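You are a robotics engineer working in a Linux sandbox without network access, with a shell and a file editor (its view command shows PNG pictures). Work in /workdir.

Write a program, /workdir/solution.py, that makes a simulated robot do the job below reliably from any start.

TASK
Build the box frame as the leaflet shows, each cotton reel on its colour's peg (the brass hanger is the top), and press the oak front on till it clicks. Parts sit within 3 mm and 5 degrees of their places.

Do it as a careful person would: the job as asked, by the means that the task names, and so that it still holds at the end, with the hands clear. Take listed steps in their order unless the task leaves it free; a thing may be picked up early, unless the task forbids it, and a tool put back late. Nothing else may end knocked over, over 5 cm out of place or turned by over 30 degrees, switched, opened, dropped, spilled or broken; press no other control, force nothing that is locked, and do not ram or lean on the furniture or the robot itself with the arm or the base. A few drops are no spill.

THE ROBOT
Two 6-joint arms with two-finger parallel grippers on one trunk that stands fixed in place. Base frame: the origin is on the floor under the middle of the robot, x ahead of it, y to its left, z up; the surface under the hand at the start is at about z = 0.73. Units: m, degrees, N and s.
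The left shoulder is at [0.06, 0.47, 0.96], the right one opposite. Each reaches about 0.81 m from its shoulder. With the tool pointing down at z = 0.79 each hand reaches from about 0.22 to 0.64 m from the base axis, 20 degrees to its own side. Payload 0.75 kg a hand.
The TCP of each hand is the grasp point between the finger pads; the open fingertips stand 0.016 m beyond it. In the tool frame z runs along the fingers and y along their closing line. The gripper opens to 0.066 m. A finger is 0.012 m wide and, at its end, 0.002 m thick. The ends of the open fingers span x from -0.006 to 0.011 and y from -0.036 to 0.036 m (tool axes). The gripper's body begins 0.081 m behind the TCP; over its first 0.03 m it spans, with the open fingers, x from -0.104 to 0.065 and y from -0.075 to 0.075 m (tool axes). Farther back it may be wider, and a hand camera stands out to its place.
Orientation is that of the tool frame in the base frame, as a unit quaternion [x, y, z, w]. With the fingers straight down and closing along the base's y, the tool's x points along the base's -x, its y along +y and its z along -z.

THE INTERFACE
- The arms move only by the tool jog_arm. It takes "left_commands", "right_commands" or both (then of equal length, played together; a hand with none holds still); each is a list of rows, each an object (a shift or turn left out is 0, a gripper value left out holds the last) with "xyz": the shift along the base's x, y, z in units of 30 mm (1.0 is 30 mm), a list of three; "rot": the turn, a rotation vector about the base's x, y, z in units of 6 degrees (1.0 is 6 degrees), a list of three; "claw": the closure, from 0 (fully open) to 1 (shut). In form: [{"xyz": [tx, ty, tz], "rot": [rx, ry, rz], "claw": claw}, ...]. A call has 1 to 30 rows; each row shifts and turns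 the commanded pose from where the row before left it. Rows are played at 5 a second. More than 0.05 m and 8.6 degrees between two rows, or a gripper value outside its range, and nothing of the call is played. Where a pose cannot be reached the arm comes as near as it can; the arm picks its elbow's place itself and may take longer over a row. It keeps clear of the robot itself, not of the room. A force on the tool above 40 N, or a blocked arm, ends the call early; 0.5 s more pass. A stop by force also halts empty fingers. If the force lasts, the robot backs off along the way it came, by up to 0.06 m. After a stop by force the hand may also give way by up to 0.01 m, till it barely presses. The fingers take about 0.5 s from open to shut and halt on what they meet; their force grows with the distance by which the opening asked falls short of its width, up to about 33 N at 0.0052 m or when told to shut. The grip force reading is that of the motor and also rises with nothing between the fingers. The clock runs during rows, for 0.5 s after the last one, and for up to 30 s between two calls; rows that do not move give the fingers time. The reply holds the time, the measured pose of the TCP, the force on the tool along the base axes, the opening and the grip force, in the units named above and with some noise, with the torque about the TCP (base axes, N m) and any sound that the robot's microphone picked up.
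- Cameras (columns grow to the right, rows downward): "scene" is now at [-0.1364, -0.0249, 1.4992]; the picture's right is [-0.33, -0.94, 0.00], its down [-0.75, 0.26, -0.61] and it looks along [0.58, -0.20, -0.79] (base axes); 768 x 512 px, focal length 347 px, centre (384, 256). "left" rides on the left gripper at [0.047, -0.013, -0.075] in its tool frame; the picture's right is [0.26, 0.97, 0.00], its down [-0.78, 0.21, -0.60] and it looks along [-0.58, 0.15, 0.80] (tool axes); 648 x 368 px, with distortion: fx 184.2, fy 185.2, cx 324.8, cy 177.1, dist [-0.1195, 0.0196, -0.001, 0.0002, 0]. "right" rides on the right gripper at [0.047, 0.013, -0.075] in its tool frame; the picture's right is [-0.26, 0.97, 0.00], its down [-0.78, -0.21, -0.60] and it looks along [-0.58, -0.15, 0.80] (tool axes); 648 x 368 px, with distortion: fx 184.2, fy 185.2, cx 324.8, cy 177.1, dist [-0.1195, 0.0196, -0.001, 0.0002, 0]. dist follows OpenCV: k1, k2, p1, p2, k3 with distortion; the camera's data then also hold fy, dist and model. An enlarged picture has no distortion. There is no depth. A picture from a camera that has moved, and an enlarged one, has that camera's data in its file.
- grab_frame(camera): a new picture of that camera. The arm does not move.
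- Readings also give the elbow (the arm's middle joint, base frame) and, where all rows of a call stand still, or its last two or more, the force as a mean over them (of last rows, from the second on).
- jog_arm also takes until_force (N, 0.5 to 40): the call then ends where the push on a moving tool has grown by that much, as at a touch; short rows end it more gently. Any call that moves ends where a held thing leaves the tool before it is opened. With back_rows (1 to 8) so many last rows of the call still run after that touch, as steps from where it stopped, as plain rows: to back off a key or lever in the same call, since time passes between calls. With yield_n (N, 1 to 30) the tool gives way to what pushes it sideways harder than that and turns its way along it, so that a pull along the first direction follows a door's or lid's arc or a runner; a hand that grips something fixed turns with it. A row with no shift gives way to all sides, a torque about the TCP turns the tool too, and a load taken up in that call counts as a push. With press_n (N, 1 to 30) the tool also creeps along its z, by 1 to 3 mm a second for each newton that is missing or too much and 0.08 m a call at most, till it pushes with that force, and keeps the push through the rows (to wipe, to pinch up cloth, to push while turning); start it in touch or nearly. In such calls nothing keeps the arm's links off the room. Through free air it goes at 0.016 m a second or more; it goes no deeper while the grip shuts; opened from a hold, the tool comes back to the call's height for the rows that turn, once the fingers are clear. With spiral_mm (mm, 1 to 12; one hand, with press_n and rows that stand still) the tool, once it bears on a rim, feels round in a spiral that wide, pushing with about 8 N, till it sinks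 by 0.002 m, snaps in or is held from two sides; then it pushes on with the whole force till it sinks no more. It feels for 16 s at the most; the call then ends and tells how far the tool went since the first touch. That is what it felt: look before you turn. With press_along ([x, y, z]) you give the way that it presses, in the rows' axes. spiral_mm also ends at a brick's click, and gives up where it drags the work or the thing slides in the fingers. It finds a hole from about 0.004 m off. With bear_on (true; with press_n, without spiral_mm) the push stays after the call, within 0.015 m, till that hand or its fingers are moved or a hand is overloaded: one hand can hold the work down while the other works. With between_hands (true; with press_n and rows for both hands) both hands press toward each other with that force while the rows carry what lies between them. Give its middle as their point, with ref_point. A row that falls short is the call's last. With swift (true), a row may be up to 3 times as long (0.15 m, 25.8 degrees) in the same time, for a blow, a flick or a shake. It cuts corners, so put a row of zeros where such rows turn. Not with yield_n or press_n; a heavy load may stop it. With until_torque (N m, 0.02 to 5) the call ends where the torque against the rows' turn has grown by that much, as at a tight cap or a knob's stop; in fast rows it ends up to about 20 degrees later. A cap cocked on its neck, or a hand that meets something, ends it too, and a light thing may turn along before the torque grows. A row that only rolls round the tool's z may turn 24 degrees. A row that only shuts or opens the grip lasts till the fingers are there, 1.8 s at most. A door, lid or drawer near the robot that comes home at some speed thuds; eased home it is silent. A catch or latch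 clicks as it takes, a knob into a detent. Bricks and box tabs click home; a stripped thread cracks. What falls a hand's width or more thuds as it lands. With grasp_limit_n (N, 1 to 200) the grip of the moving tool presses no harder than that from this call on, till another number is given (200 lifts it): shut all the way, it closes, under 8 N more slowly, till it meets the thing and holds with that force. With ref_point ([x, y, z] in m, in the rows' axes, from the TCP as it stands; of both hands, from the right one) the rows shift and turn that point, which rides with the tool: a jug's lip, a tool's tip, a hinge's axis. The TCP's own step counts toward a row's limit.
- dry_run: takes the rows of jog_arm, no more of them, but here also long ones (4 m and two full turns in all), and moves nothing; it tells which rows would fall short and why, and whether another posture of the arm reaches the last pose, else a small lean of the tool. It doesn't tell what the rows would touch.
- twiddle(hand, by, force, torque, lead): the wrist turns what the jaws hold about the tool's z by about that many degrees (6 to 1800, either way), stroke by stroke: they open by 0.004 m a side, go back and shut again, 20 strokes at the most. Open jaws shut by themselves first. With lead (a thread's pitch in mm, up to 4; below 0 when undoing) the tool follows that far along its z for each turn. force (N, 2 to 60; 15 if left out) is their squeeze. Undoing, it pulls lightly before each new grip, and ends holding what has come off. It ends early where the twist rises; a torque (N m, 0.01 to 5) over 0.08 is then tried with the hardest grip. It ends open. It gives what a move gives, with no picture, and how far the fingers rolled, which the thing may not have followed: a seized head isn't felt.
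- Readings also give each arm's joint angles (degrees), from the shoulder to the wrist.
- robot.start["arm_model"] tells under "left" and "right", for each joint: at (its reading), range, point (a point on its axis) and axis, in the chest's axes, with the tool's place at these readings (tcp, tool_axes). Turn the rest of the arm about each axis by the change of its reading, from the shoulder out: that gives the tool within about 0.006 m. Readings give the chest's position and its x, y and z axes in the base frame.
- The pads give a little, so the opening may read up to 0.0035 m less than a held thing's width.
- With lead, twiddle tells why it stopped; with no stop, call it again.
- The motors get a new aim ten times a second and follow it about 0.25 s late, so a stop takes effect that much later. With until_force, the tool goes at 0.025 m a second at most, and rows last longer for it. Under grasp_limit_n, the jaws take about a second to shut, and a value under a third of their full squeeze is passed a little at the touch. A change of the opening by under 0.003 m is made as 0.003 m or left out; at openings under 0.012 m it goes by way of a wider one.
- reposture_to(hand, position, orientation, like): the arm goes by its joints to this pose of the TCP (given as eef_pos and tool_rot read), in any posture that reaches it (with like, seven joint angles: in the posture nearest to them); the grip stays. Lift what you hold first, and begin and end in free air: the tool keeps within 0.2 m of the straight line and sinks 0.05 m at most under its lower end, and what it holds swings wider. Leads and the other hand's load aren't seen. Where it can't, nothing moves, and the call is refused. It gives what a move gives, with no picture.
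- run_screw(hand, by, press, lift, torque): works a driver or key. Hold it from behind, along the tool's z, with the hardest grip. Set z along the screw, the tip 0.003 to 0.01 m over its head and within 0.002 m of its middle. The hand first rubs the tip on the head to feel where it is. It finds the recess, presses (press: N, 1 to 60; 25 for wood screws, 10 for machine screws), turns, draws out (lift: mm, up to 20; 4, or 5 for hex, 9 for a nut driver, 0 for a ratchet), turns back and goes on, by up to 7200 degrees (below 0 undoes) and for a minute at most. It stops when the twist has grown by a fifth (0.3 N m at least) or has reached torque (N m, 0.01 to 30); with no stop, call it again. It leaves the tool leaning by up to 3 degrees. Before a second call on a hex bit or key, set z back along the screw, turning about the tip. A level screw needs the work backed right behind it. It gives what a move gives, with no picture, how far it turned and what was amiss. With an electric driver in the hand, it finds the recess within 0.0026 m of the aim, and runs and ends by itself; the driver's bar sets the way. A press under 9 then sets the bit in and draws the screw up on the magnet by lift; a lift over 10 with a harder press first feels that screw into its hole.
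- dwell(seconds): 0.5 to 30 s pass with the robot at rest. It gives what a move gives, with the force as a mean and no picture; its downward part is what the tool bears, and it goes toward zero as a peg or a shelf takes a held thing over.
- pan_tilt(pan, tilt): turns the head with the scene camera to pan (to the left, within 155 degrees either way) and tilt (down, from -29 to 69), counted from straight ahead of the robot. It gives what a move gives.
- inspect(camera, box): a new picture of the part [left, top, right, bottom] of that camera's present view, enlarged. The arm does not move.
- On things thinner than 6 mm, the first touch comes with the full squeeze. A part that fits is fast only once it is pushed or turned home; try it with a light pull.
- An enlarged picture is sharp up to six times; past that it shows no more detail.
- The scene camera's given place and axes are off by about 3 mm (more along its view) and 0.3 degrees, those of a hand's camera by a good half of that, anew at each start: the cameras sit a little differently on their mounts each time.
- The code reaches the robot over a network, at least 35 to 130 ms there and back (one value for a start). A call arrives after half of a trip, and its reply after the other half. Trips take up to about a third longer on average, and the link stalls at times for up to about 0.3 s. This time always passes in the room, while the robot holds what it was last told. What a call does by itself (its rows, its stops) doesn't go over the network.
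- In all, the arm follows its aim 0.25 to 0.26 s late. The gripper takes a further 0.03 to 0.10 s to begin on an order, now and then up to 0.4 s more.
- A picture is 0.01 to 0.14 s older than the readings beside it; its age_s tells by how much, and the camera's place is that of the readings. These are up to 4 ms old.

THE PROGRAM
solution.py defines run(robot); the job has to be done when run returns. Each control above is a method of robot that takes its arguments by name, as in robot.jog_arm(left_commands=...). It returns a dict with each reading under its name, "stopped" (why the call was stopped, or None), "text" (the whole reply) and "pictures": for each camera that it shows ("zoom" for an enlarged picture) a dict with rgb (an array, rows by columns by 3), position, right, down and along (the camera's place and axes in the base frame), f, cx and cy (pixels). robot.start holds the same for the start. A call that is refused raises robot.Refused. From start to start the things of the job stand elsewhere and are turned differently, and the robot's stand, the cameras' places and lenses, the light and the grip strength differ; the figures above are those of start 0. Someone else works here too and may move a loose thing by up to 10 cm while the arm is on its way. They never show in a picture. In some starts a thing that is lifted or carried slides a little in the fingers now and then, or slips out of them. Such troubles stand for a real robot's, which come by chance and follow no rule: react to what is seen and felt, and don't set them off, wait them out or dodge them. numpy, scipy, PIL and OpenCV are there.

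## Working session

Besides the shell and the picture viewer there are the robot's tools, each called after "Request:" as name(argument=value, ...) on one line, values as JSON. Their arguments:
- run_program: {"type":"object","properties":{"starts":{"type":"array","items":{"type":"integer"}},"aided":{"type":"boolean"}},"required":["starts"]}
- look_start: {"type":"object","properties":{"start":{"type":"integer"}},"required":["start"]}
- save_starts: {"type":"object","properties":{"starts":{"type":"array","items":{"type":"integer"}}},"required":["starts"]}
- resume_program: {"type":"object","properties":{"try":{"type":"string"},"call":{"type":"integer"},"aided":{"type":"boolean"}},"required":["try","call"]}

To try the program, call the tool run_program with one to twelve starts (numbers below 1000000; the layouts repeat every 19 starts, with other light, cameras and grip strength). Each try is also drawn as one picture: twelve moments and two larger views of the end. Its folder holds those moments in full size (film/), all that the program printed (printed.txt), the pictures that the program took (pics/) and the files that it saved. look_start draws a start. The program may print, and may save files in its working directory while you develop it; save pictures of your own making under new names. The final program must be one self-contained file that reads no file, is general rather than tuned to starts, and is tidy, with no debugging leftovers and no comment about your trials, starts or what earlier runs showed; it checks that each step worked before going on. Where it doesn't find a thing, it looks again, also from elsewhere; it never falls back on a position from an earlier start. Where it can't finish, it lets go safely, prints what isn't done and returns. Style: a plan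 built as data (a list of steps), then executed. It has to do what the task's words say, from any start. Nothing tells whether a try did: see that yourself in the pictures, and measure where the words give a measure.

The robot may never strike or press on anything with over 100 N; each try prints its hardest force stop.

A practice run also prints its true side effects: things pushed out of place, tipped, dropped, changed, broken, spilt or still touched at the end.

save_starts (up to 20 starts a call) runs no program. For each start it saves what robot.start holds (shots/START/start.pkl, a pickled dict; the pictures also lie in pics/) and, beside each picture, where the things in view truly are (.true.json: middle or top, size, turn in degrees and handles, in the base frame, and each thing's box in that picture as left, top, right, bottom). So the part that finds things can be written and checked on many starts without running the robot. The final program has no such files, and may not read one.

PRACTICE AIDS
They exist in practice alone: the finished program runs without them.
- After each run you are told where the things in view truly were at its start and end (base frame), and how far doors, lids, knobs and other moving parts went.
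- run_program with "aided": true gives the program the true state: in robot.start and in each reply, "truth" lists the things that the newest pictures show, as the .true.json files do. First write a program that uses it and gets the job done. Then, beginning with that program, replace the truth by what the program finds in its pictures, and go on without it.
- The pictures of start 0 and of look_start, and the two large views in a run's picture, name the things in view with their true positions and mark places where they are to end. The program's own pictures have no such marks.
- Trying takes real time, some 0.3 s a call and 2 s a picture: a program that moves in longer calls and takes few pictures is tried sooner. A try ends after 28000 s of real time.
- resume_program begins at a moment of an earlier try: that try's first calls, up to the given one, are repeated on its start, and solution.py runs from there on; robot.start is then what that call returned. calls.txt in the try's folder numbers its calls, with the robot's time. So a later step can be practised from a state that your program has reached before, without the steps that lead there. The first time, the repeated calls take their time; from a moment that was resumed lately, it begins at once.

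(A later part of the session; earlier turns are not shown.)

```bash
cd /workdir && ls dev && wc -l dev/*.py && cat dev/a_geom.py dev/b_solids.py dev/c_shapes.py
```

```text
a_geom.py
b_solids.py
build.py
c_shapes.py
d_vision.py
e_finder.py
f_belief.py
g_robot.py
h_kinds.py
i_bench.py
j_planner.py
k_worker.py
layouts
m_plan.py
mont.py
par.py
sim.py
tools.py
x_base.py
x_base2.py
x_dev.py
x_front.py
x_main.py
  141 dev/a_geom.py
  125 dev/b_solids.py
    4 dev/build.py
  101 dev/c_shapes.py
  176 dev/d_vision.py
   71 dev/e_finder.py
   77 dev/f_belief.py
  154 dev/g_robot.py
   59 dev/h_kinds.py
  142 dev/i_bench.py
  139 dev/j_planner.py
  165 dev/k_worker.py
   26 dev/m_plan.py
   13 dev/mont.py
   87 dev/par.py
   42 dev/sim.py
   56 dev/tools.py
   43 dev/x_base.py
   32 dev/x_base2.py
   55 dev/x_dev.py
   43 dev/x_front.py
    7 dev/x_main.py
 1758 total
import itertools
from collections import namedtuple
from functools import lru_cache

import cv2
import numpy as np
from scipy.linalg import block_diag
from scipy.ndimage import gaussian_filter1d, maximum_filter1d
from scipy.spatial import ConvexHull
from scipy.spatial.transform import Rotation

MM, DEG = 0.001, np.pi / 180
TABLE = 0.73
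UP = np.array([0.0, 0.0, 1.0])


class Trouble(Exception):
    """A step did not go as planned."""


class Lost(Trouble):
    """A thing is not where it was believed to be."""

    def __init__(self, thing):
        super().__init__(f"the {thing.name} is not where it was")
        self.thing = thing


# ---------------------------------------------------------------- poses (4 x 4 matrices)

def pose(shift=(0, 0, 0), turn=(0, 0, 0)):
    """The pose with this shift and this rotation vector."""
    T = np.eye(4)
    T[:3, :3] = cv2.Rodrigues(np.array(turn, float))[0]
    T[:3, 3] = shift
    return T


def shift(x=0.0, y=0.0, z=0.0):
    return pose((x, y, z))


def turn(x=0.0, y=0.0, z=0.0):
    return pose(turn=(x, y, z))


def inv(T):
    out = np.eye(4)
    out[:3, :3] = T[:3, :3].T
    out[:3, 3] = -T[:3, 3] @ T[:3, :3]
    return out


def apply(T, points):
    return np.asarray(points) @ T[:3, :3].T + T[:3, 3]


def norm(v):
    return np.linalg.norm(v, axis=-1)


def unit(v):
    return v / np.maximum(norm(v), 1e-12)[..., None]


def nudged(T, step):
    """T shifted by step[:3] and turned about its own origin by step[3:], both in the outer frame."""
    out = pose(turn=step[3:]) @ T
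    out[:3, 3] = T[:3, 3] + step[:3]
    return out


def step_between(A, B):
    """The step with nudged(A, step) == B."""
    return np.r_[B[:3, 3] - A[:3, 3], Rotation.from_matrix(B[:3, :3] @ A[:3, :3].T).as_rotvec()]


def yaw_of(T):
    return np.arctan2(T[1, 0], T[0, 0])


def level(T, z):
    """T set upright at the height z."""
    return pose((T[0, 3], T[1, 3], z), (0, 0, yaw_of(T)))


# ---------------------------------------------------------------- the arms' kinematics

UPPER_ARM, FOREARM, HAND, ELBOW_BEND = 0.3061, 0.3002, 0.2001, 11.16 * DEG
SHOULDER = {"left": np.array([0.06, 0.47, 0.96]), "right": np.array([0.06, -0.47, 0.96])}
JOINT_SIGN = {"left": np.array([-1, 1, 1, -1, 1, -1]), "right": np.ones(6)}
JOINT_LOW = np.array([-175, -104, 2, -175, -105, -175]) * DEG
JOINT_HIGH = np.array([175, 70, 178, 175, 126, 175]) * DEG


def joint_frames(side, q):
    """The frames of the six links, each at its joint, and of the tool."""
    waist = pose(SHOULDER[side], (0, 0, q[0]))
    upper = waist @ turn(y=q[1] + ELBOW_BEND)
    fore = upper @ pose((0, 0, UPPER_ARM), (0, q[2] - ELBOW_BEND, 0))
    roll = fore @ pose((0, 0, FOREARM), (0, 0, q[3]))
    wrist = roll @ turn(y=q[4])
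    hand = wrist @ turn(z=q[5])
    return [waist, upper, fore, roll, wrist, hand, hand @ shift(z=HAND)]


def forward(side, q):
    return joint_frames(side, q)[-1]


def jacobian(side, q):
    frames = joint_frames(side, q)
    axes = np.array([F[:3, k] for F, k in zip(frames, (2, 1, 1, 2, 1, 2))])
    levers = frames[-1][:3, 3] - np.array([F[:3, 3] for F in frames[:6]])
    return np.hstack([np.cross(axes, levers), axes]).T


def inverse(side, T, near=None):
    """Joint angles (elbow up) for a tool pose, or None beyond the reach; the limits are not checked."""
    x, y, z = T[:3, 3] - HAND * T[:3, 2] - SHOULDER[side]
    bend = (x * x + y * y + z * z - UPPER_ARM ** 2 - FOREARM ** 2) / (2 * UPPER_ARM * FOREARM)
    if abs(bend) > 1:
        return None
    bend = np.arccos(bend)
    lean = np.arctan2(np.hypot(x, y), z) - np.arctan2(FOREARM * np.sin(bend), UPPER_ARM + FOREARM * np.cos(bend))
    waist = np.arctan2(y, x)
    W = (turn(z=waist) @ turn(y=lean + bend))[:3, :3].T @ T[:3, :3]
    q = np.array([waist, lean - ELBOW_BEND, bend + ELBOW_BEND, np.arctan2(W[1, 2], W[0, 2]),
                  np.arccos(np.clip(W[2, 2], -1, 1)), np.arctan2(W[2, 1], -W[2, 0])])
    if near is not None:
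        q += np.round((near - q) / (2 * np.pi)) * 2 * np.pi
    return q


def read_joints(side, reading):
    """The joint angles that agree best with the coarse angles and the fine position in a reading."""
    q = np.delete(reading[side + "_joint angles"], 2) * DEG * JOINT_SIGN[side]
    T = pose(reading[side + "_eef_pos"], Rotation.from_quat(reading[side + "_tool_rot"]).as_rotvec())
    weight = np.repeat([1 / (0.04 * MM), 1 / (0.06 * DEG), 1 / (0.05 * DEG)], [3, 3, 6])
    slopes = np.vstack([jacobian(side, q), np.eye(6)]) * weight[:, None]
    return q + np.linalg.lstsq(slopes, np.r_[step_between(forward(side, q), T), np.zeros(6)] * weight, rcond=None)[0]


# ---------------------------------------------------------------- bodies made of convex solids

COLOURS = {
    "table": (150, 142, 130), "wall": (88, 102, 108), "paper": (290, 282, 266), "robot": (52, 50, 48),
    "board": (120, 89, 57), "beech": (208, 158, 102), "felt": (176, 166, 142), "brass": (140, 106, 32),
    "paint": (230, 226, 212), "walnut": (100, 64, 44), "birch": (205, 168, 102), "oak": (185, 136, 70),
    "rack": (125, 105, 73), "hole": (55, 40, 25), "red": (172, 50, 42), "orange": (222, 124, 44),
    "yellow": (232, 198, 52), "green": (66, 132, 58), "blue": (58, 89, 170), "purple": (118, 67, 148),
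    "pink": (228, 140, 166), "black": (47, 46, 44), "white": (225, 222, 212),
}


class Solid:
    """The convex hull of some points, in one material."""

    def __init__(self, points, material):
        self.points, self.material = np.array(points, float), material
        hull = ConvexHull(self.points)
        _, first, face = np.unique(np.round(hull.equations * [1e3, 1e3, 1e3, 1e4] + 0.123), axis=0,
                                   return_index=True, return_inverse=True)
        face = face.ravel()
        self.planes = hull.equations[first]
        self.edges = np.array([(*np.delete(corners, k), face[i], face[j]) for i, corners in enumerate(hull.simplices)
                               for k, j in enumerate(hull.neighbors[i]) if i < j and face[i] != face[j]])
        self.low, self.high = self.points.min(0), self.points.max(0)


class Body:
    """A rigid thing, with points along its edges to match against pictures."""

    def __init__(self, parts, spacing=3 * MM):
        self.parts, self.solids = parts, [Solid(*part) for part in parts]
        self.corners = np.vstack([s.points for s in self.solids])
        self.low, self.high = self.corners.min(0), self.corners.max(0)
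        ends, shares, normals, lengths, first = [], [], [], [], 0
        for s in self.solids:
            for a, b, f, g in s.edges:
                length = norm(s.points[a] - s.points[b])
                count = max(1, round(length / spacing))
                shares += list((np.arange(count) + 0.5) / count)
                ends += [(first + a, first + b)] * count
                normals += [s.planes[[f, g], :3]] * count
                lengths += [length / count] * count
            first += len(s.points)
        self.ends, self.shares = np.array(ends), np.array(shares)[:, None]
        self.normals, self.lengths = np.array(normals), np.array(lengths)
        a, b = self.corners[self.ends.T]
        self.points, self.tangents = a + self.shares * (b - a), unit(b - a)
        self.probes = np.vstack([self.corners, self.points])

    def gap(self, points, far):
        """How near the points come to the body (below 0: inside it); far if they keep at least that far off."""
        points = points[((points > self.low - far) & (points < self.high + far)).all(1)]
        if not len(points):
            return far
        return min(far, *((points @ s.planes[:, :3].T + s.planes[:, 3]).max(1).min() for s in self.solids))


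def clearance(points, scene, far=0.03):
    """The least gap between some points and a list of (body, pose)."""
    low, high, least = points.min(0), points.max(0), far
    for body, T in scene:
        middle, half = apply(T, (body.low + body.high) / 2), np.abs(T[:3, :3]) @ (body.high - body.low) / 2 + far
        if (middle - half < high).all() and (middle + half > low).all():
            least = min(least, body.gap((points - T[:3, 3]) @ T[:3, :3], far))
    return least


def meets_box(origin, slope, low, high):
    a, b = (low - origin) * slope, (high - origin) * slope
    return np.maximum(np.minimum(a, b).max(1), 0) <= np.maximum(a, b).min(1)


def cast(eye, rays, scene):
    """Follow rays into a list of (body, pose) on the table: distance, expected log colour, index (-1: table)."""
    depth = np.where(rays[:, 2] < -1e-6, (TABLE - 0.02 - eye[2]) / np.minimum(rays[:, 2], -1e-6), 1e3)
    colour = np.tile(np.log(COLOURS["table"]), (len(rays), 1))
    owner = np.full(len(rays), -1)
    for index, (body, T) in enumerate(scene):
        origin, ways = apply(inv(T), eye), rays @ T[:3, :3]
        slope = 1 / np.where(np.abs(ways) < 1e-12, 1e-12, ways)
        near = np.flatnonzero(meets_box(origin, slope, body.low, body.high))
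        slope = slope[near]
        for solid in body.solids if len(near) else ():
            ids = near[meets_box(origin, slope, solid.low, solid.high)]
            if not len(ids):
                continue
            rate = ways[ids] @ solid.planes[:, :3].T
            t = -(solid.planes[:, :3] @ origin + solid.planes[:, 3]) / np.where(rate == 0, 1e-12, rate)
            entries = np.where(rate < 0, t, -np.inf)
            entry = entries.max(1)
            hit = (entry > 0) & (entry < np.where(rate >= 0, t, np.inf).min(1)) & (entry < depth[ids])
            upward = solid.planes[entries[hit].argmax(1), :3] @ T[2, :3]
            ids = ids[hit]
            depth[ids], owner[ids] = entry[hit], index
            colour[ids] = np.log(COLOURS[solid.material]) + 0.42 * (upward[:, None] - 1)
    return depth, colour, owner


def block(x0, x1, y0, y1, z0, z1):
    return list(itertools.product((x0, x1), (y0, y1), (z0, z1)))


def slabs(*layers):
    """The corners of centred rectangles, each given as (half x, half y, z)."""
    return [(i * x, j * y, z) for x, y, z in layers for i in (-1, 1) for j in (-1, 1)]


def lathe(rings, x=0.0, y=0.0, count=24):
    """The corners of circles about one upright axis, each given as (radius, z)."""
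    grow = 1 + (np.pi / count) ** 2 / 3
    return [(x + grow * r * np.cos(a), y + grow * r * np.sin(a), z)
            for r, z in rings for a in np.arange(count) * 2 * np.pi / count]


def moulding(half_x, half_y, profile):
    """The four mitred sides of a rectangular frame; the profile is (outward from the half sizes, z)."""
    return ([[(i * (half_x + d), j * (half_y + d), z) for d, z in profile for j in (-1, 1)] for i in (-1, 1)]
            + [[(i * (half_x + d), j * (half_y + d), z) for d, z in profile for i in (-1, 1)] for j in (-1, 1)])


def millimetres(parts):
    return [(np.array(points, float) * MM, material) for points, material in parts]


# ---------------------------------------------------------------- the kit, its rack, the room and the hands (mm)

def back_shape():
    """The origin is under the middle of the board; x runs along it and y toward the hanger."""
    rim = moulding(100, 85, [(3.55, 8), (3.55, 16.2), (5.05, 17.2), (7.5, 17.2), (7.8, 16.6), (7.8, 8)])
    pegs = [lathe([(2.95, 18), (2.95, 33.8), (1.7, 36)], x, y, 16) for x in (-65, 0, 65) for y in (-55, 0, 55)]
    return millimetres([(slabs((122, 107, 0), (122, 107, 8)), "board"),
                        (slabs((94.5, 79.5, 8), (94.5, 79.5, 17), (93.5, 78.5, 18)), "felt"),
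                        (lathe([(14, 0), (14, 1.2)], 0, 122.7, 16) + block(-22.3, 22.3, 106, 107, 0, 1.2), "brass")]
                       + [(points, "beech") for points in rim + pegs])


def strip_shape(material, thickness, middles, ends):
    """A strip along x about its centre, from the right halves of its middle pieces and its right end pieces."""
    outlines = [half + [(-x, z) for x, z in half] for half in middles]
    outlines += [[(side * x, z) for x, z in piece] for piece in ends for side in (-1, 1)]
    return millimetres([([(x, side * thickness / 2, z) for x, z in outline for side in (-1, 1)], material)
                        for outline in outlines])


def lining_shape(end, notch):
    return strip_shape("paint", 8, [[(end, 7), (end, -20.6), (end - 1.5, -21)],
                                    [(notch - 2.8, 7), (notch - 2.8, 17.3), (notch - 4.2, 21)]],
                       [[(notch + 2.8, 7), (notch + 2.8, 17.3), (notch + 4.2, 21), (end, 21), (end, 7)]])


def long_divider_shape():
    return strip_shape("walnut", 5, [[(94.25, -0.2), (94.25, -13.2), (92.45, -16)],
                                     [(29.5, -0.2), (29.5, 13), (28.15, 16)]],
                       [[(35.5, -0.2), (35.5, 13), (36.85, 16), (94.25, 16), (94.25, -0.2)],
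                        [(94.25, 16), (103, 16), (103, 3.4), (94.25, 3.4)]])


def short_divider_shape():
    return strip_shape("birch", 5, [[(79.25, 0.2), (79.25, 16)], [(24.5, 0.2), (24.5, -13), (23.15, -16)]],
                       [[(30.5, 0.2), (30.5, -13), (31.85, -16), (77.45, -16), (79.25, -13), (79.25, 0.2)],
                        [(79.25, 16), (88, 16), (88, 3.4), (79.25, 3.4)]])


def reel_shape(colour):
    return millimetres([(lathe([(13, -13.9), (13, -10)]), "beech"), (lathe([(13, 10), (13, 13.9)]), "beech"),
                        (lathe([(12.15, -10), (12.15, 10)]), colour),
                        (lathe([(11.05, -13.95), (11.05, 13.95)]), colour),
                        (lathe([(3.75, -14), (3.75, 14)], count=12), "hole")])


def front_shape():
    walls = moulding(122, 107, [(0, 0), (0, 46.5), (-12, 46.5), (-12, 0)])
    rim = moulding(122, 107, [(0, 46.5), (0, 54), (-21.5, 54), (-24, 51.5), (-24, 46.5)])
    return millimetres([(points, "oak") for points in walls + rim])


RACK_SLOTS = (np.arange(8) - 3.5) * 36


def rack_shape():
    gaps = np.repeat([4.7, 3.2], 4)
    teeth = [block(x - 5.5, x + 5.5, a, b, 6, 15.5) for x in (-55, 55)
             for a, b in zip([-142, *(RACK_SLOTS + gaps)], [*(RACK_SLOTS - gaps), 140.5])]
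    return millimetres([(points, "rack") for points in [block(-65, 65, -142, 140.5, 0, 6)] + teeth])


def leaflet_shape():
    """The sheet, then its title and figures. The origin is the middle of its foot; it leans back toward +x."""
    figures = [block(-0.5, 0, y - 32, y + 32, z - 28, z + 28) for y in (-135, 0, 135) for z in (45, 212)]
    parts = [(block(0, 3, -210, 210, 0, 300), "paper"), (block(-0.5, 0, -190, 195, 268, 288), "table")]
    return moved(millimetres(parts + [(points, "rack") for points in figures]), turn(y=30 * DEG))


def moved(parts, T):
    return [(apply(T, points), material) for points, material in parts]


def finger_shape(width):
    """In the tool's frame, at this opening."""
    tip = [(x, y, 15.9) for x in (-2.06, 7.82) for y in (0, 1.76)]
    root = [(-21.8, 5.4, -40), (24, 5.4, -40), (-21.8, 26, -40), (19, 26, -40)]
    return millimetres([([(x, side * (width / MM / 2 + y), z) for x, y, z in tip + root], "robot") for side in (-1, 1)])


@lru_cache(None)
def hand_body(opening):
    """The hand at an opening in whole mm, with its two cameras."""
    knuckle = [(x, y, z) for x, z in ((21, -33), (31, -48), (27, -66), (-20, -33), (-27, -66)) for y in (5, 30)]
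    knuckles = [[(x, side * (opening / 2 + y), z) for x, y, z in knuckle] for side in (-1, 1)]
    blocks = [block(-30, 32, -78, 78, -115, -66), block(30, 65, -32, 32, -115, -78),
              block(-104, -30, -26, 26, -145, -82), block(-45, 45, -45, 45, -230, -115)]
    return Body(finger_shape(opening * MM) + millimetres([(points, "robot") for points in knuckles + blocks]), 8 * MM)


def blocks_body(material, *sizes, spacing=10 * MM):
    return Body(millimetres([(block(*size), material) for size in sizes]), spacing)


LINK = blocks_body("robot", (-35, 35, -40, 40, -25, 310), spacing=30 * MM)
TABLE_TOP = blocks_body("table", (-500, 2000, -2000, 2000, 600, 730), spacing=9)
TRUNK = blocks_body("robot", (-400, 167, -600, 600, 700, 835), (-40, 135, -560, -380, 835, 1000),
                    (-40, 135, 380, 560, 835, 1000), spacing=9)
WALL = blocks_body("wall", (-300, 1000, -300, 0, 0, 900))
```

```bash
cd /workdir && cat dev/d_vision.py dev/e_finder.py dev/f_belief.py
```

```text
# ---------------------------------------------------------------- pictures, and fitting bodies to their edges

def camera_pose(picture):
    u, _, vt = np.linalg.svd(np.column_stack([picture["right"], picture["down"], picture["along"]]))
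    T = shift(*picture["position"])
    T[:3, :3] = u @ vt
    return T


class View:
    """A picture with the pose that its camera is believed to have."""

    def __init__(self, picture, T=None):
        self.T = camera_pose(picture) if T is None else T
        self.rgb = cv2.GaussianBlur(np.asarray(picture["rgb"], np.float32), (0, 0), 0.6)
        self.size = np.array(self.rgb.shape[1::-1])
        self.focal = np.array([picture["f"], picture.get("fy", picture["f"])])
        self.centre = np.array([picture["cx"], picture["cy"]]) - 0.5
        self.lens = np.array(picture.get("dist", np.zeros(5)), float)

    @property
    def eye(self):
        return self.T[:3, 3]

    def distort(self, xy):
        k1, k2, p1, p2, k3 = self.lens
        x, y = xy[..., 0], xy[..., 1]
        r = x * x + y * y
        return np.stack([x * k + 2 * p1 * x * y + p2 * (r + 2 * x * x),
                         y * k + p1 * (r + 2 * y * y) + 2 * p2 * x * y], -1)

    def project(self, points):
        p = apply(inv(self.T), points)
        return self.distort(p[..., :2] / np.maximum(p[..., 2:], 1e-3)) * self.focal + self.centre

    def rays(self, pixels):
        seen = xy = (np.asarray(pixels) - self.centre) / self.focal
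        for _ in range(25 if self.lens.any() else 0):
            xy = xy + 0.8 * (seen - self.distort(xy))
        return unit(np.concatenate([xy, np.ones_like(xy[..., :1])], -1)) @ self.T[:3, :3].T

    def on_plane(self, pixels, z):
        rays = self.rays(pixels)
        return self.eye + rays * (z - self.eye[2]) / rays[..., 2:]

    def shows(self, pixels, margin=3):
        return ((pixels > margin) & (pixels < self.size - 1 - margin)).all(-1)

    def sample(self, pixels):
        return cv2.remap(self.rgb, np.float32(np.clip(pixels, -9, 9999)), None, cv2.INTER_CUBIC,
                         borderMode=cv2.BORDER_REPLICATE)


# Brightness counts for less than hue, since shadows change it.
WEIGH_COLOUR = np.array([[1 / 3, 1 / 3, 1 / 3], [1.1, 0, -1.1], [0.9, -1.8, 0.9]]).T


class Edges:
    """The edge points of a body that a view should show, and how well the picture answers beside each."""
    PITCH = 0.5

    def __init__(self, view, body, T, others, reach, most=900):
        points, R = apply(T, body.points), T[:3, :3]
        facing = np.einsum("nkj,nj->nk", body.normals, unit(view.eye - points) @ R) > 0.0
        sharp = (body.normals[:, 0] * body.normals[:, 1]).sum(1) < 0.85
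        ids = np.flatnonzero(facing.any(1) & (sharp | ~facing.all(1)) & view.shows(view.project(points), 4))
        ids = ids[::1 + len(ids) // (4 * most)]
        points = points[ids]
        at = view.project(points)
        along = view.project(points + 1e-5 * body.tangents[ids] @ R.T) - at
        span = norm(along) * 1e5 * body.lengths[ids]
        across = unit(along)[:, ::-1] * [1, -1]
        rays = np.vstack([unit(points - view.eye), view.rays(at + 0.3 * across), view.rays(at - 0.3 * across),
                          view.rays(at + 1.5 * across), view.rays(at - 1.5 * across)])
        depth, colour, owner = cast(view.eye, rays, [(body, T)] + list(others))
        depth, owner, colour = depth.reshape(5, -1), owner.reshape(5, -1), (colour @ WEIGH_COLOUR).reshape(5, -1, 3)
        distance = norm(points - view.eye)
        close, wide = colour[1] - colour[2], colour[3] - colour[4]
        keep = np.flatnonzero((depth[0] > distance - 0.3 * MM) & (norm(close) > 0.2) & (norm(wide) > 0.2)
                              & ((close * wide).sum(1) > 0.45 * (wide * wide).sum(1)) & (span > 0.7)
                              & ~((owner > 0) & (depth < distance - 2 * MM)).any(0))
        keep = keep[np.unique(np.linspace(0, len(keep) - 1, min(most, len(keep))).astype(int))]
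        self.ids, self.points, self.at, self.across = ids[keep], points[keep], at[keep], across[keep]
        self.contrast = wide[keep]
        self.weight = np.clip(span[keep] / 4, 0, 1) * np.clip(norm(self.contrast) / 0.6, 0, 1)
        self.reach, self.view = reach, view
        moves = np.stack([((view.project(self.points + 1e-5 * e) - self.at) * self.across).sum(1) * 1e5
                          for e in np.eye(3)], 1)
        self.slopes = np.hstack([moves, np.cross(self.points - T[:3, 3], moves)])
        self.answer = self.read_profiles() if len(keep) else np.zeros((0, 4 * reach + 1))

    def read_profiles(self):
        """The change of colour across each edge, as a share of the expected one, at offsets within reach."""
        offsets = np.arange(-self.reach - 1, self.reach + 1.01, self.PITCH)
        line = self.at[:, None] + offsets[:, None] * self.across[:, None]
        beside = (self.across[:, ::-1] * [-1, 1])[:, None]
        rgb = sum(self.view.sample(line + k * beside) for k in (-1, 0, 1)) / 3
        self.colours = rgb
        change = (rgb[:, 4:] - rgb[:, :-4]) / (gaussian_filter1d(rgb, 12, axis=1)[:, 2:-2] + 6) @ WEIGH_COLOUR
        ahead = np.einsum("nsc,nc->ns", change, unit(self.contrast))
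        aside = np.sqrt(np.maximum((change ** 2).sum(2) - ahead ** 2, 0))
        return (ahead - 0.3 * aside) / (0.6 * np.clip(norm(self.contrast), 0.3, 1.5))[:, None]

    def nearest(self, window):
        """For each point the offset of the best edge near it, and how strong that is (0: none)."""
        r = self.answer
        offsets = (np.arange(1, r.shape[1] - 1) * self.PITCH) - self.reach
        peak = (r[:, 1:-1] >= r[:, :-2]) & (r[:, 1:-1] > r[:, 2:]) & (r[:, 1:-1] > 0.2) & (np.abs(offsets) <= window)
        merit = np.where(peak, np.minimum(r[:, 1:-1], 1.2) * np.exp(-(offsets / window) ** 2), 0)
        rows, k = np.arange(len(r)), merit.argmax(1)
        a, b, c = r[rows, k], r[rows, k + 1], r[rows, k + 2]
        fine = np.clip(0.5 * (a - c) / np.minimum(a - 2 * b + c, -1e-6), -0.5, 0.5)
        return offsets[k] + fine * self.PITCH, np.where(merit[rows, k] > 0, np.clip(b / 0.6, 0, 1), 0)

    def search(self, freedom, rng):
        """The likeliest step, in units of the columns of freedom, by a narrowing random search."""
        pick = rng.permutation(len(self.at))[:300]
        slopes, weight, answer = self.slopes[pick] @ freedom, self.weight[pick], np.clip(self.answer[pick], 0, 0.7)
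        answer[:, [0, -1]] = 0
        count = freedom.shape[1]
        stiffness = slopes.T @ slopes / len(pick)
        steps = np.vstack([np.zeros(count), rng.normal(size=(900, count))])
        for blur in np.geomspace(max(self.reach / 7, 1), 0.7, 6):
            soft = gaussian_filter1d(maximum_filter1d(answer, 1 + 2 * int(blur), axis=1), blur / self.PITCH, axis=1)
            jitter = np.linalg.cholesky(np.linalg.inv(stiffness / (0.7 * blur) ** 2 + 5 * np.eye(count)))
            for _ in range(2):
                k = np.clip(np.rint((steps @ slopes.T + self.reach) / self.PITCH), 0, soft.shape[1] - 1).astype(int)
                merit = soft[np.arange(len(pick)), k] @ weight / weight.sum() - 0.003 * (steps ** 2).sum(1)
                best = steps[np.argsort(-merit)[:25]]
                steps = np.vstack([best, np.repeat(best, 12, 0) + rng.normal(size=(300, count)) @ jitter.T])
        return best[0]


class Fit:
    """A body's pose in a view, sought near a guess. The columns of freedom are the guess's likely errors."""

    def __init__(self, view, body, guess, freedom, others=()):
        self.T, self.match, self.count, self.spread = guess, 0.0, 0.0, freedom @ freedom.T
        rng = np.random.default_rng(0)
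        step = np.zeros(freedom.shape[1])
        edges = Edges(view, body, guess, others, 4, 300)
        if len(edges.at) < 8:
            return
        reach = int(np.clip(2.5 * np.percentile(norm(edges.slopes @ freedom), 80), 4, 70))
        for share in (1, 0.3) if reach > 15 else (1,):
            edges = Edges(view, body, self.T, others, max(4, int(reach * share)), 300)
            if len(edges.at) < 8:
                return
            step += share * edges.search(share * freedom, rng)
            self.T = nudged(guess, freedom @ step)
        for window in (3, 2):
            self.edges = edges = Edges(view, body, self.T, others, 4)
            if len(edges.at) < 8:
                return
            offset, strength = edges.nearest(window)
            slopes, more = edges.slopes @ freedom, np.zeros_like(step)
            for scale in window * np.array([0.5, 0.35, 0.25, 0.2, 0.2]):
                weight = edges.weight * strength / (1 + ((offset - slopes @ more) / scale) ** 2)
                stiffness = slopes.T @ (slopes * weight[:, None]) + np.eye(len(step))
                more = np.linalg.solve(stiffness, slopes.T @ (weight * offset) - step)
            step += more
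            self.T = nudged(guess, freedom @ step)
        self.miss = offset - slopes @ more
        self.good = (strength > 0) & (np.abs(self.miss) < 1.0)
        self.count = edges.weight @ self.good
        self.match = self.count / edges.weight.sum()
        self.spread = freedom @ np.linalg.inv(stiffness) @ freedom.T


def loose(shifts, turns, T=None):
    """Freedom for a Fit: errors along and about the base's axes or those of T, in mm and degrees."""
    R = np.eye(3) if T is None else T[:3, :3]
    return np.kron(np.eye(2), R) * np.r_[np.ones(3) * shifts * MM, np.ones(3) * turns * DEG]


# ---------------------------------------------------------------- finding bodies on the table by their colours

CHART_WIDTH = 0.36


def tints(log_colours):
    """Colours as points whose distance tells how unlike they are, whatever the shade."""
    return np.log(np.exp(log_colours) + 25) @ (WEIGH_COLOUR * [2.2, 3.4, 3.4])


class Chart(View):
    """A view of the table around a point, its colours balanced on the table top."""

    def __init__(self, picture, T, middle):
        super().__init__(picture, T)
        self.middle = np.array(middle, float)
        at = self.project(self.middle + grid(0.2, 0.3, 0.01))
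        seen = np.log(np.maximum(self.sample(at[self.shows(at)][None])[0], 1))
        plain = np.median(seen, 0)
        for _ in range(4):
            plain = np.median(seen[np.argsort(norm((seen - plain) @ WEIGH_COLOUR))[:len(seen) // 3]], 0)
        self.tints = np.float32(tints(np.log(np.maximum(self.rgb, 1)) - plain + np.log(COLOURS["table"])))

    def swatch(self, body, T, others=(), most=120):
        """Points on and around the body, the tints expected there, and their weights."""
        at = self.project(apply(T, body.corners))
        low, size = at.min(0), np.ptp(at, axis=0)
        pitch = np.sqrt(size.prod()) / 40
        u, v = (np.arange(a - 7 * pitch, a + b + 7 * pitch, pitch) for a, b in zip(low, size))
        rays = self.rays(np.stack(np.meshgrid(u, v), -1).reshape(-1, 2))
        depth, colour, owner = cast(self.eye, rays, [(body, T)] + list(others))
        near = cv2.dilate(np.uint8(owner == 0).reshape(len(v), -1), np.ones((9, 9))).ravel() > 0
        depth = np.where(owner < 0, (TABLE - self.eye[2]) / rays[:, 2], depth)
        rng = np.random.default_rng(0)
        inside = rng.permutation(np.flatnonzero(owner == 0))[:most * 2 // 3]
        around = rng.permutation(np.flatnonzero(near & (owner != 0)))[:most // 3]
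        ids = np.r_[inside, around]
        weight = np.repeat([0.7 / max(len(inside), 1), 0.3 / max(len(around), 1)], [len(inside), len(around)])
        return self.eye + rays[ids] * depth[ids, None], np.float32(tints(colour[ids])), np.float32(weight)

    def likeness(self, swatch, offsets=np.zeros((1, 3))):
        """How well (1 at best) the swatch suits the picture when it is shifted by each offset."""
        points, expected, weight = swatch
        p = np.float32(apply(inv(self.T), points))[None] + np.float32(offsets @ self.T[:3, :3])[:, None]
        at = p[..., :2] / p[..., 2:] * np.float32(self.focal) + np.float32(self.centre)
        seen = cv2.remap(self.tints, at, None, cv2.INTER_NEAREST).transpose(0, 2, 1)
        seen, expected = seen - (seen @ weight)[..., None], (expected - weight @ expected).T
        return 2 * ((seen * expected) @ weight).sum(1) / (((seen ** 2 + expected ** 2) @ weight).sum(1) + 1e-3)

    def candidates(self, body, rests, others, count):
        """The likeliest (likeness, pose) in the chart; rests are the ways that the body may lie at the origin."""
        offsets = grid(0.3, CHART_WIDTH / 4, np.clip(norm(body.high - body.low) / 40, 3 * MM, 12 * MM))
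        found = []
        for side in (-1, 1):
            poses = [shift(self.middle[0], self.middle[1] + side * CHART_WIDTH / 4) @ rest for rest in rests]
            scores = np.array([self.likeness(self.swatch(body, T), offsets) for T in poses])
            for other, T in others:
                inside = apply(inv(T), poses[0][:3, 3] + offsets)[:, :2]
                scores[:, ((inside > other.low[:2]) & (inside < other.high[:2])).all(1)] = -1
            for _ in range(count):
                k, g = np.unravel_index(scores.argmax(), scores.shape)
                found.append((scores[k, g], shift(*offsets[g]) @ poses[k]))
                scores[:, norm(offsets - offsets[g]) < 0.02] = -1
        return found


def grid(half_x, half_y, pitch):
    x, y = np.meshgrid(np.arange(-half_x, half_x + 1e-6, pitch), np.arange(-half_y, half_y + 1e-6, pitch))
    return np.column_stack([x.ravel(), y.ravel(), np.zeros(x.size)])


# ---------------------------------------------------------------- what is believed about poses, and how surely

class Belief:
    """One Kalman filter over the errors of all poses and joint readings."""

    def __init__(self):
        self.spread, self.members = np.zeros((0, 0)), []

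    def enrol(self, member, freedom):
        first = len(self.spread)
        self.spread = block_diag(self.spread, freedom @ freedom.T)
        self.members.append(member)
        return slice(first, len(self.spread))

    def learn(self, slopes, step, before, after):
        """Take in that slopes @ errors was found to be step, its spread narrowing from before to after."""
        gain = np.linalg.solve(before, slopes @ self.spread).T
        self.spread -= gain @ (before - after) @ gain.T
        self.spread = (self.spread + self.spread.T) / 2
        for member in self.members:
            member.correct(gain[member.slot] @ step)

    def recast(self, slot, rows, freedom):
        """The errors in a slot become rows @ errors, plus fresh ones."""
        self.spread[slot] = rows @ self.spread
        self.spread[:, slot] = self.spread @ rows.T
        self.spread[slot, slot] += freedom @ freedom.T

    def fade(self, slot, keep, freedom):
        """The errors in a slot shrink to these shares, and fresh ones are added."""
        self.recast(slot, np.eye(len(self.spread))[slot] * np.reshape(keep, (-1, 1)), freedom)


def lever(origin, point):
    """Turns a step about origin into the same motion as a step about point."""
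    M = np.eye(6)
    M[:3, 3:] = np.cross(np.eye(3), point - origin).T
    return M


class Frame:
    """An uncertain pose, in the room or on a carrier; its errors are counted along its own axes."""

    def __init__(self, belief, local, freedom, carrier=None):
        self.belief, self.local, self.carrier = belief, local, carrier
        self.slot = belief.enrol(self, freedom)

    @property
    def T(self):
        return self.carrier.T @ self.local if self.carrier else self.local

    def slopes(self, point):
        """How each error in the belief moves this frame, as a step about a point."""
        T = self.T
        slopes = self.carrier.slopes(point) if self.carrier else np.zeros((6, len(self.belief.spread)))
        slopes[:, self.slot] = lever(T[:3, 3], point) @ np.kron(np.eye(2), T[:3, :3])
        return slopes

    def correct(self, step):
        self.local = self.local @ pose(step[:3], step[3:])

    def blur(self, freedom):
        self.belief.fade(self.slot, 1, freedom)

    def put(self, local, freedom, carrier=None, keep=0):
        """Give it a new pose; keep marks the axes along which the old belief still holds."""
        self.local, self.carrier = local, carrier
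        self.belief.fade(self.slot, keep, freedom)

    def pass_to(self, carrier):
        """It stays where it is, and from now on moves with another carrier."""
        T = self.T
        rows = self.slopes(T[:3, 3]) - (carrier.slopes(T[:3, 3]) if carrier else 0)
        self.belief.recast(self.slot, np.kron(np.eye(2), T[:3, :3].T) @ rows, loose(0, 0))
        self.local, self.carrier = (inv(carrier.T) @ T if carrier else T), carrier
```

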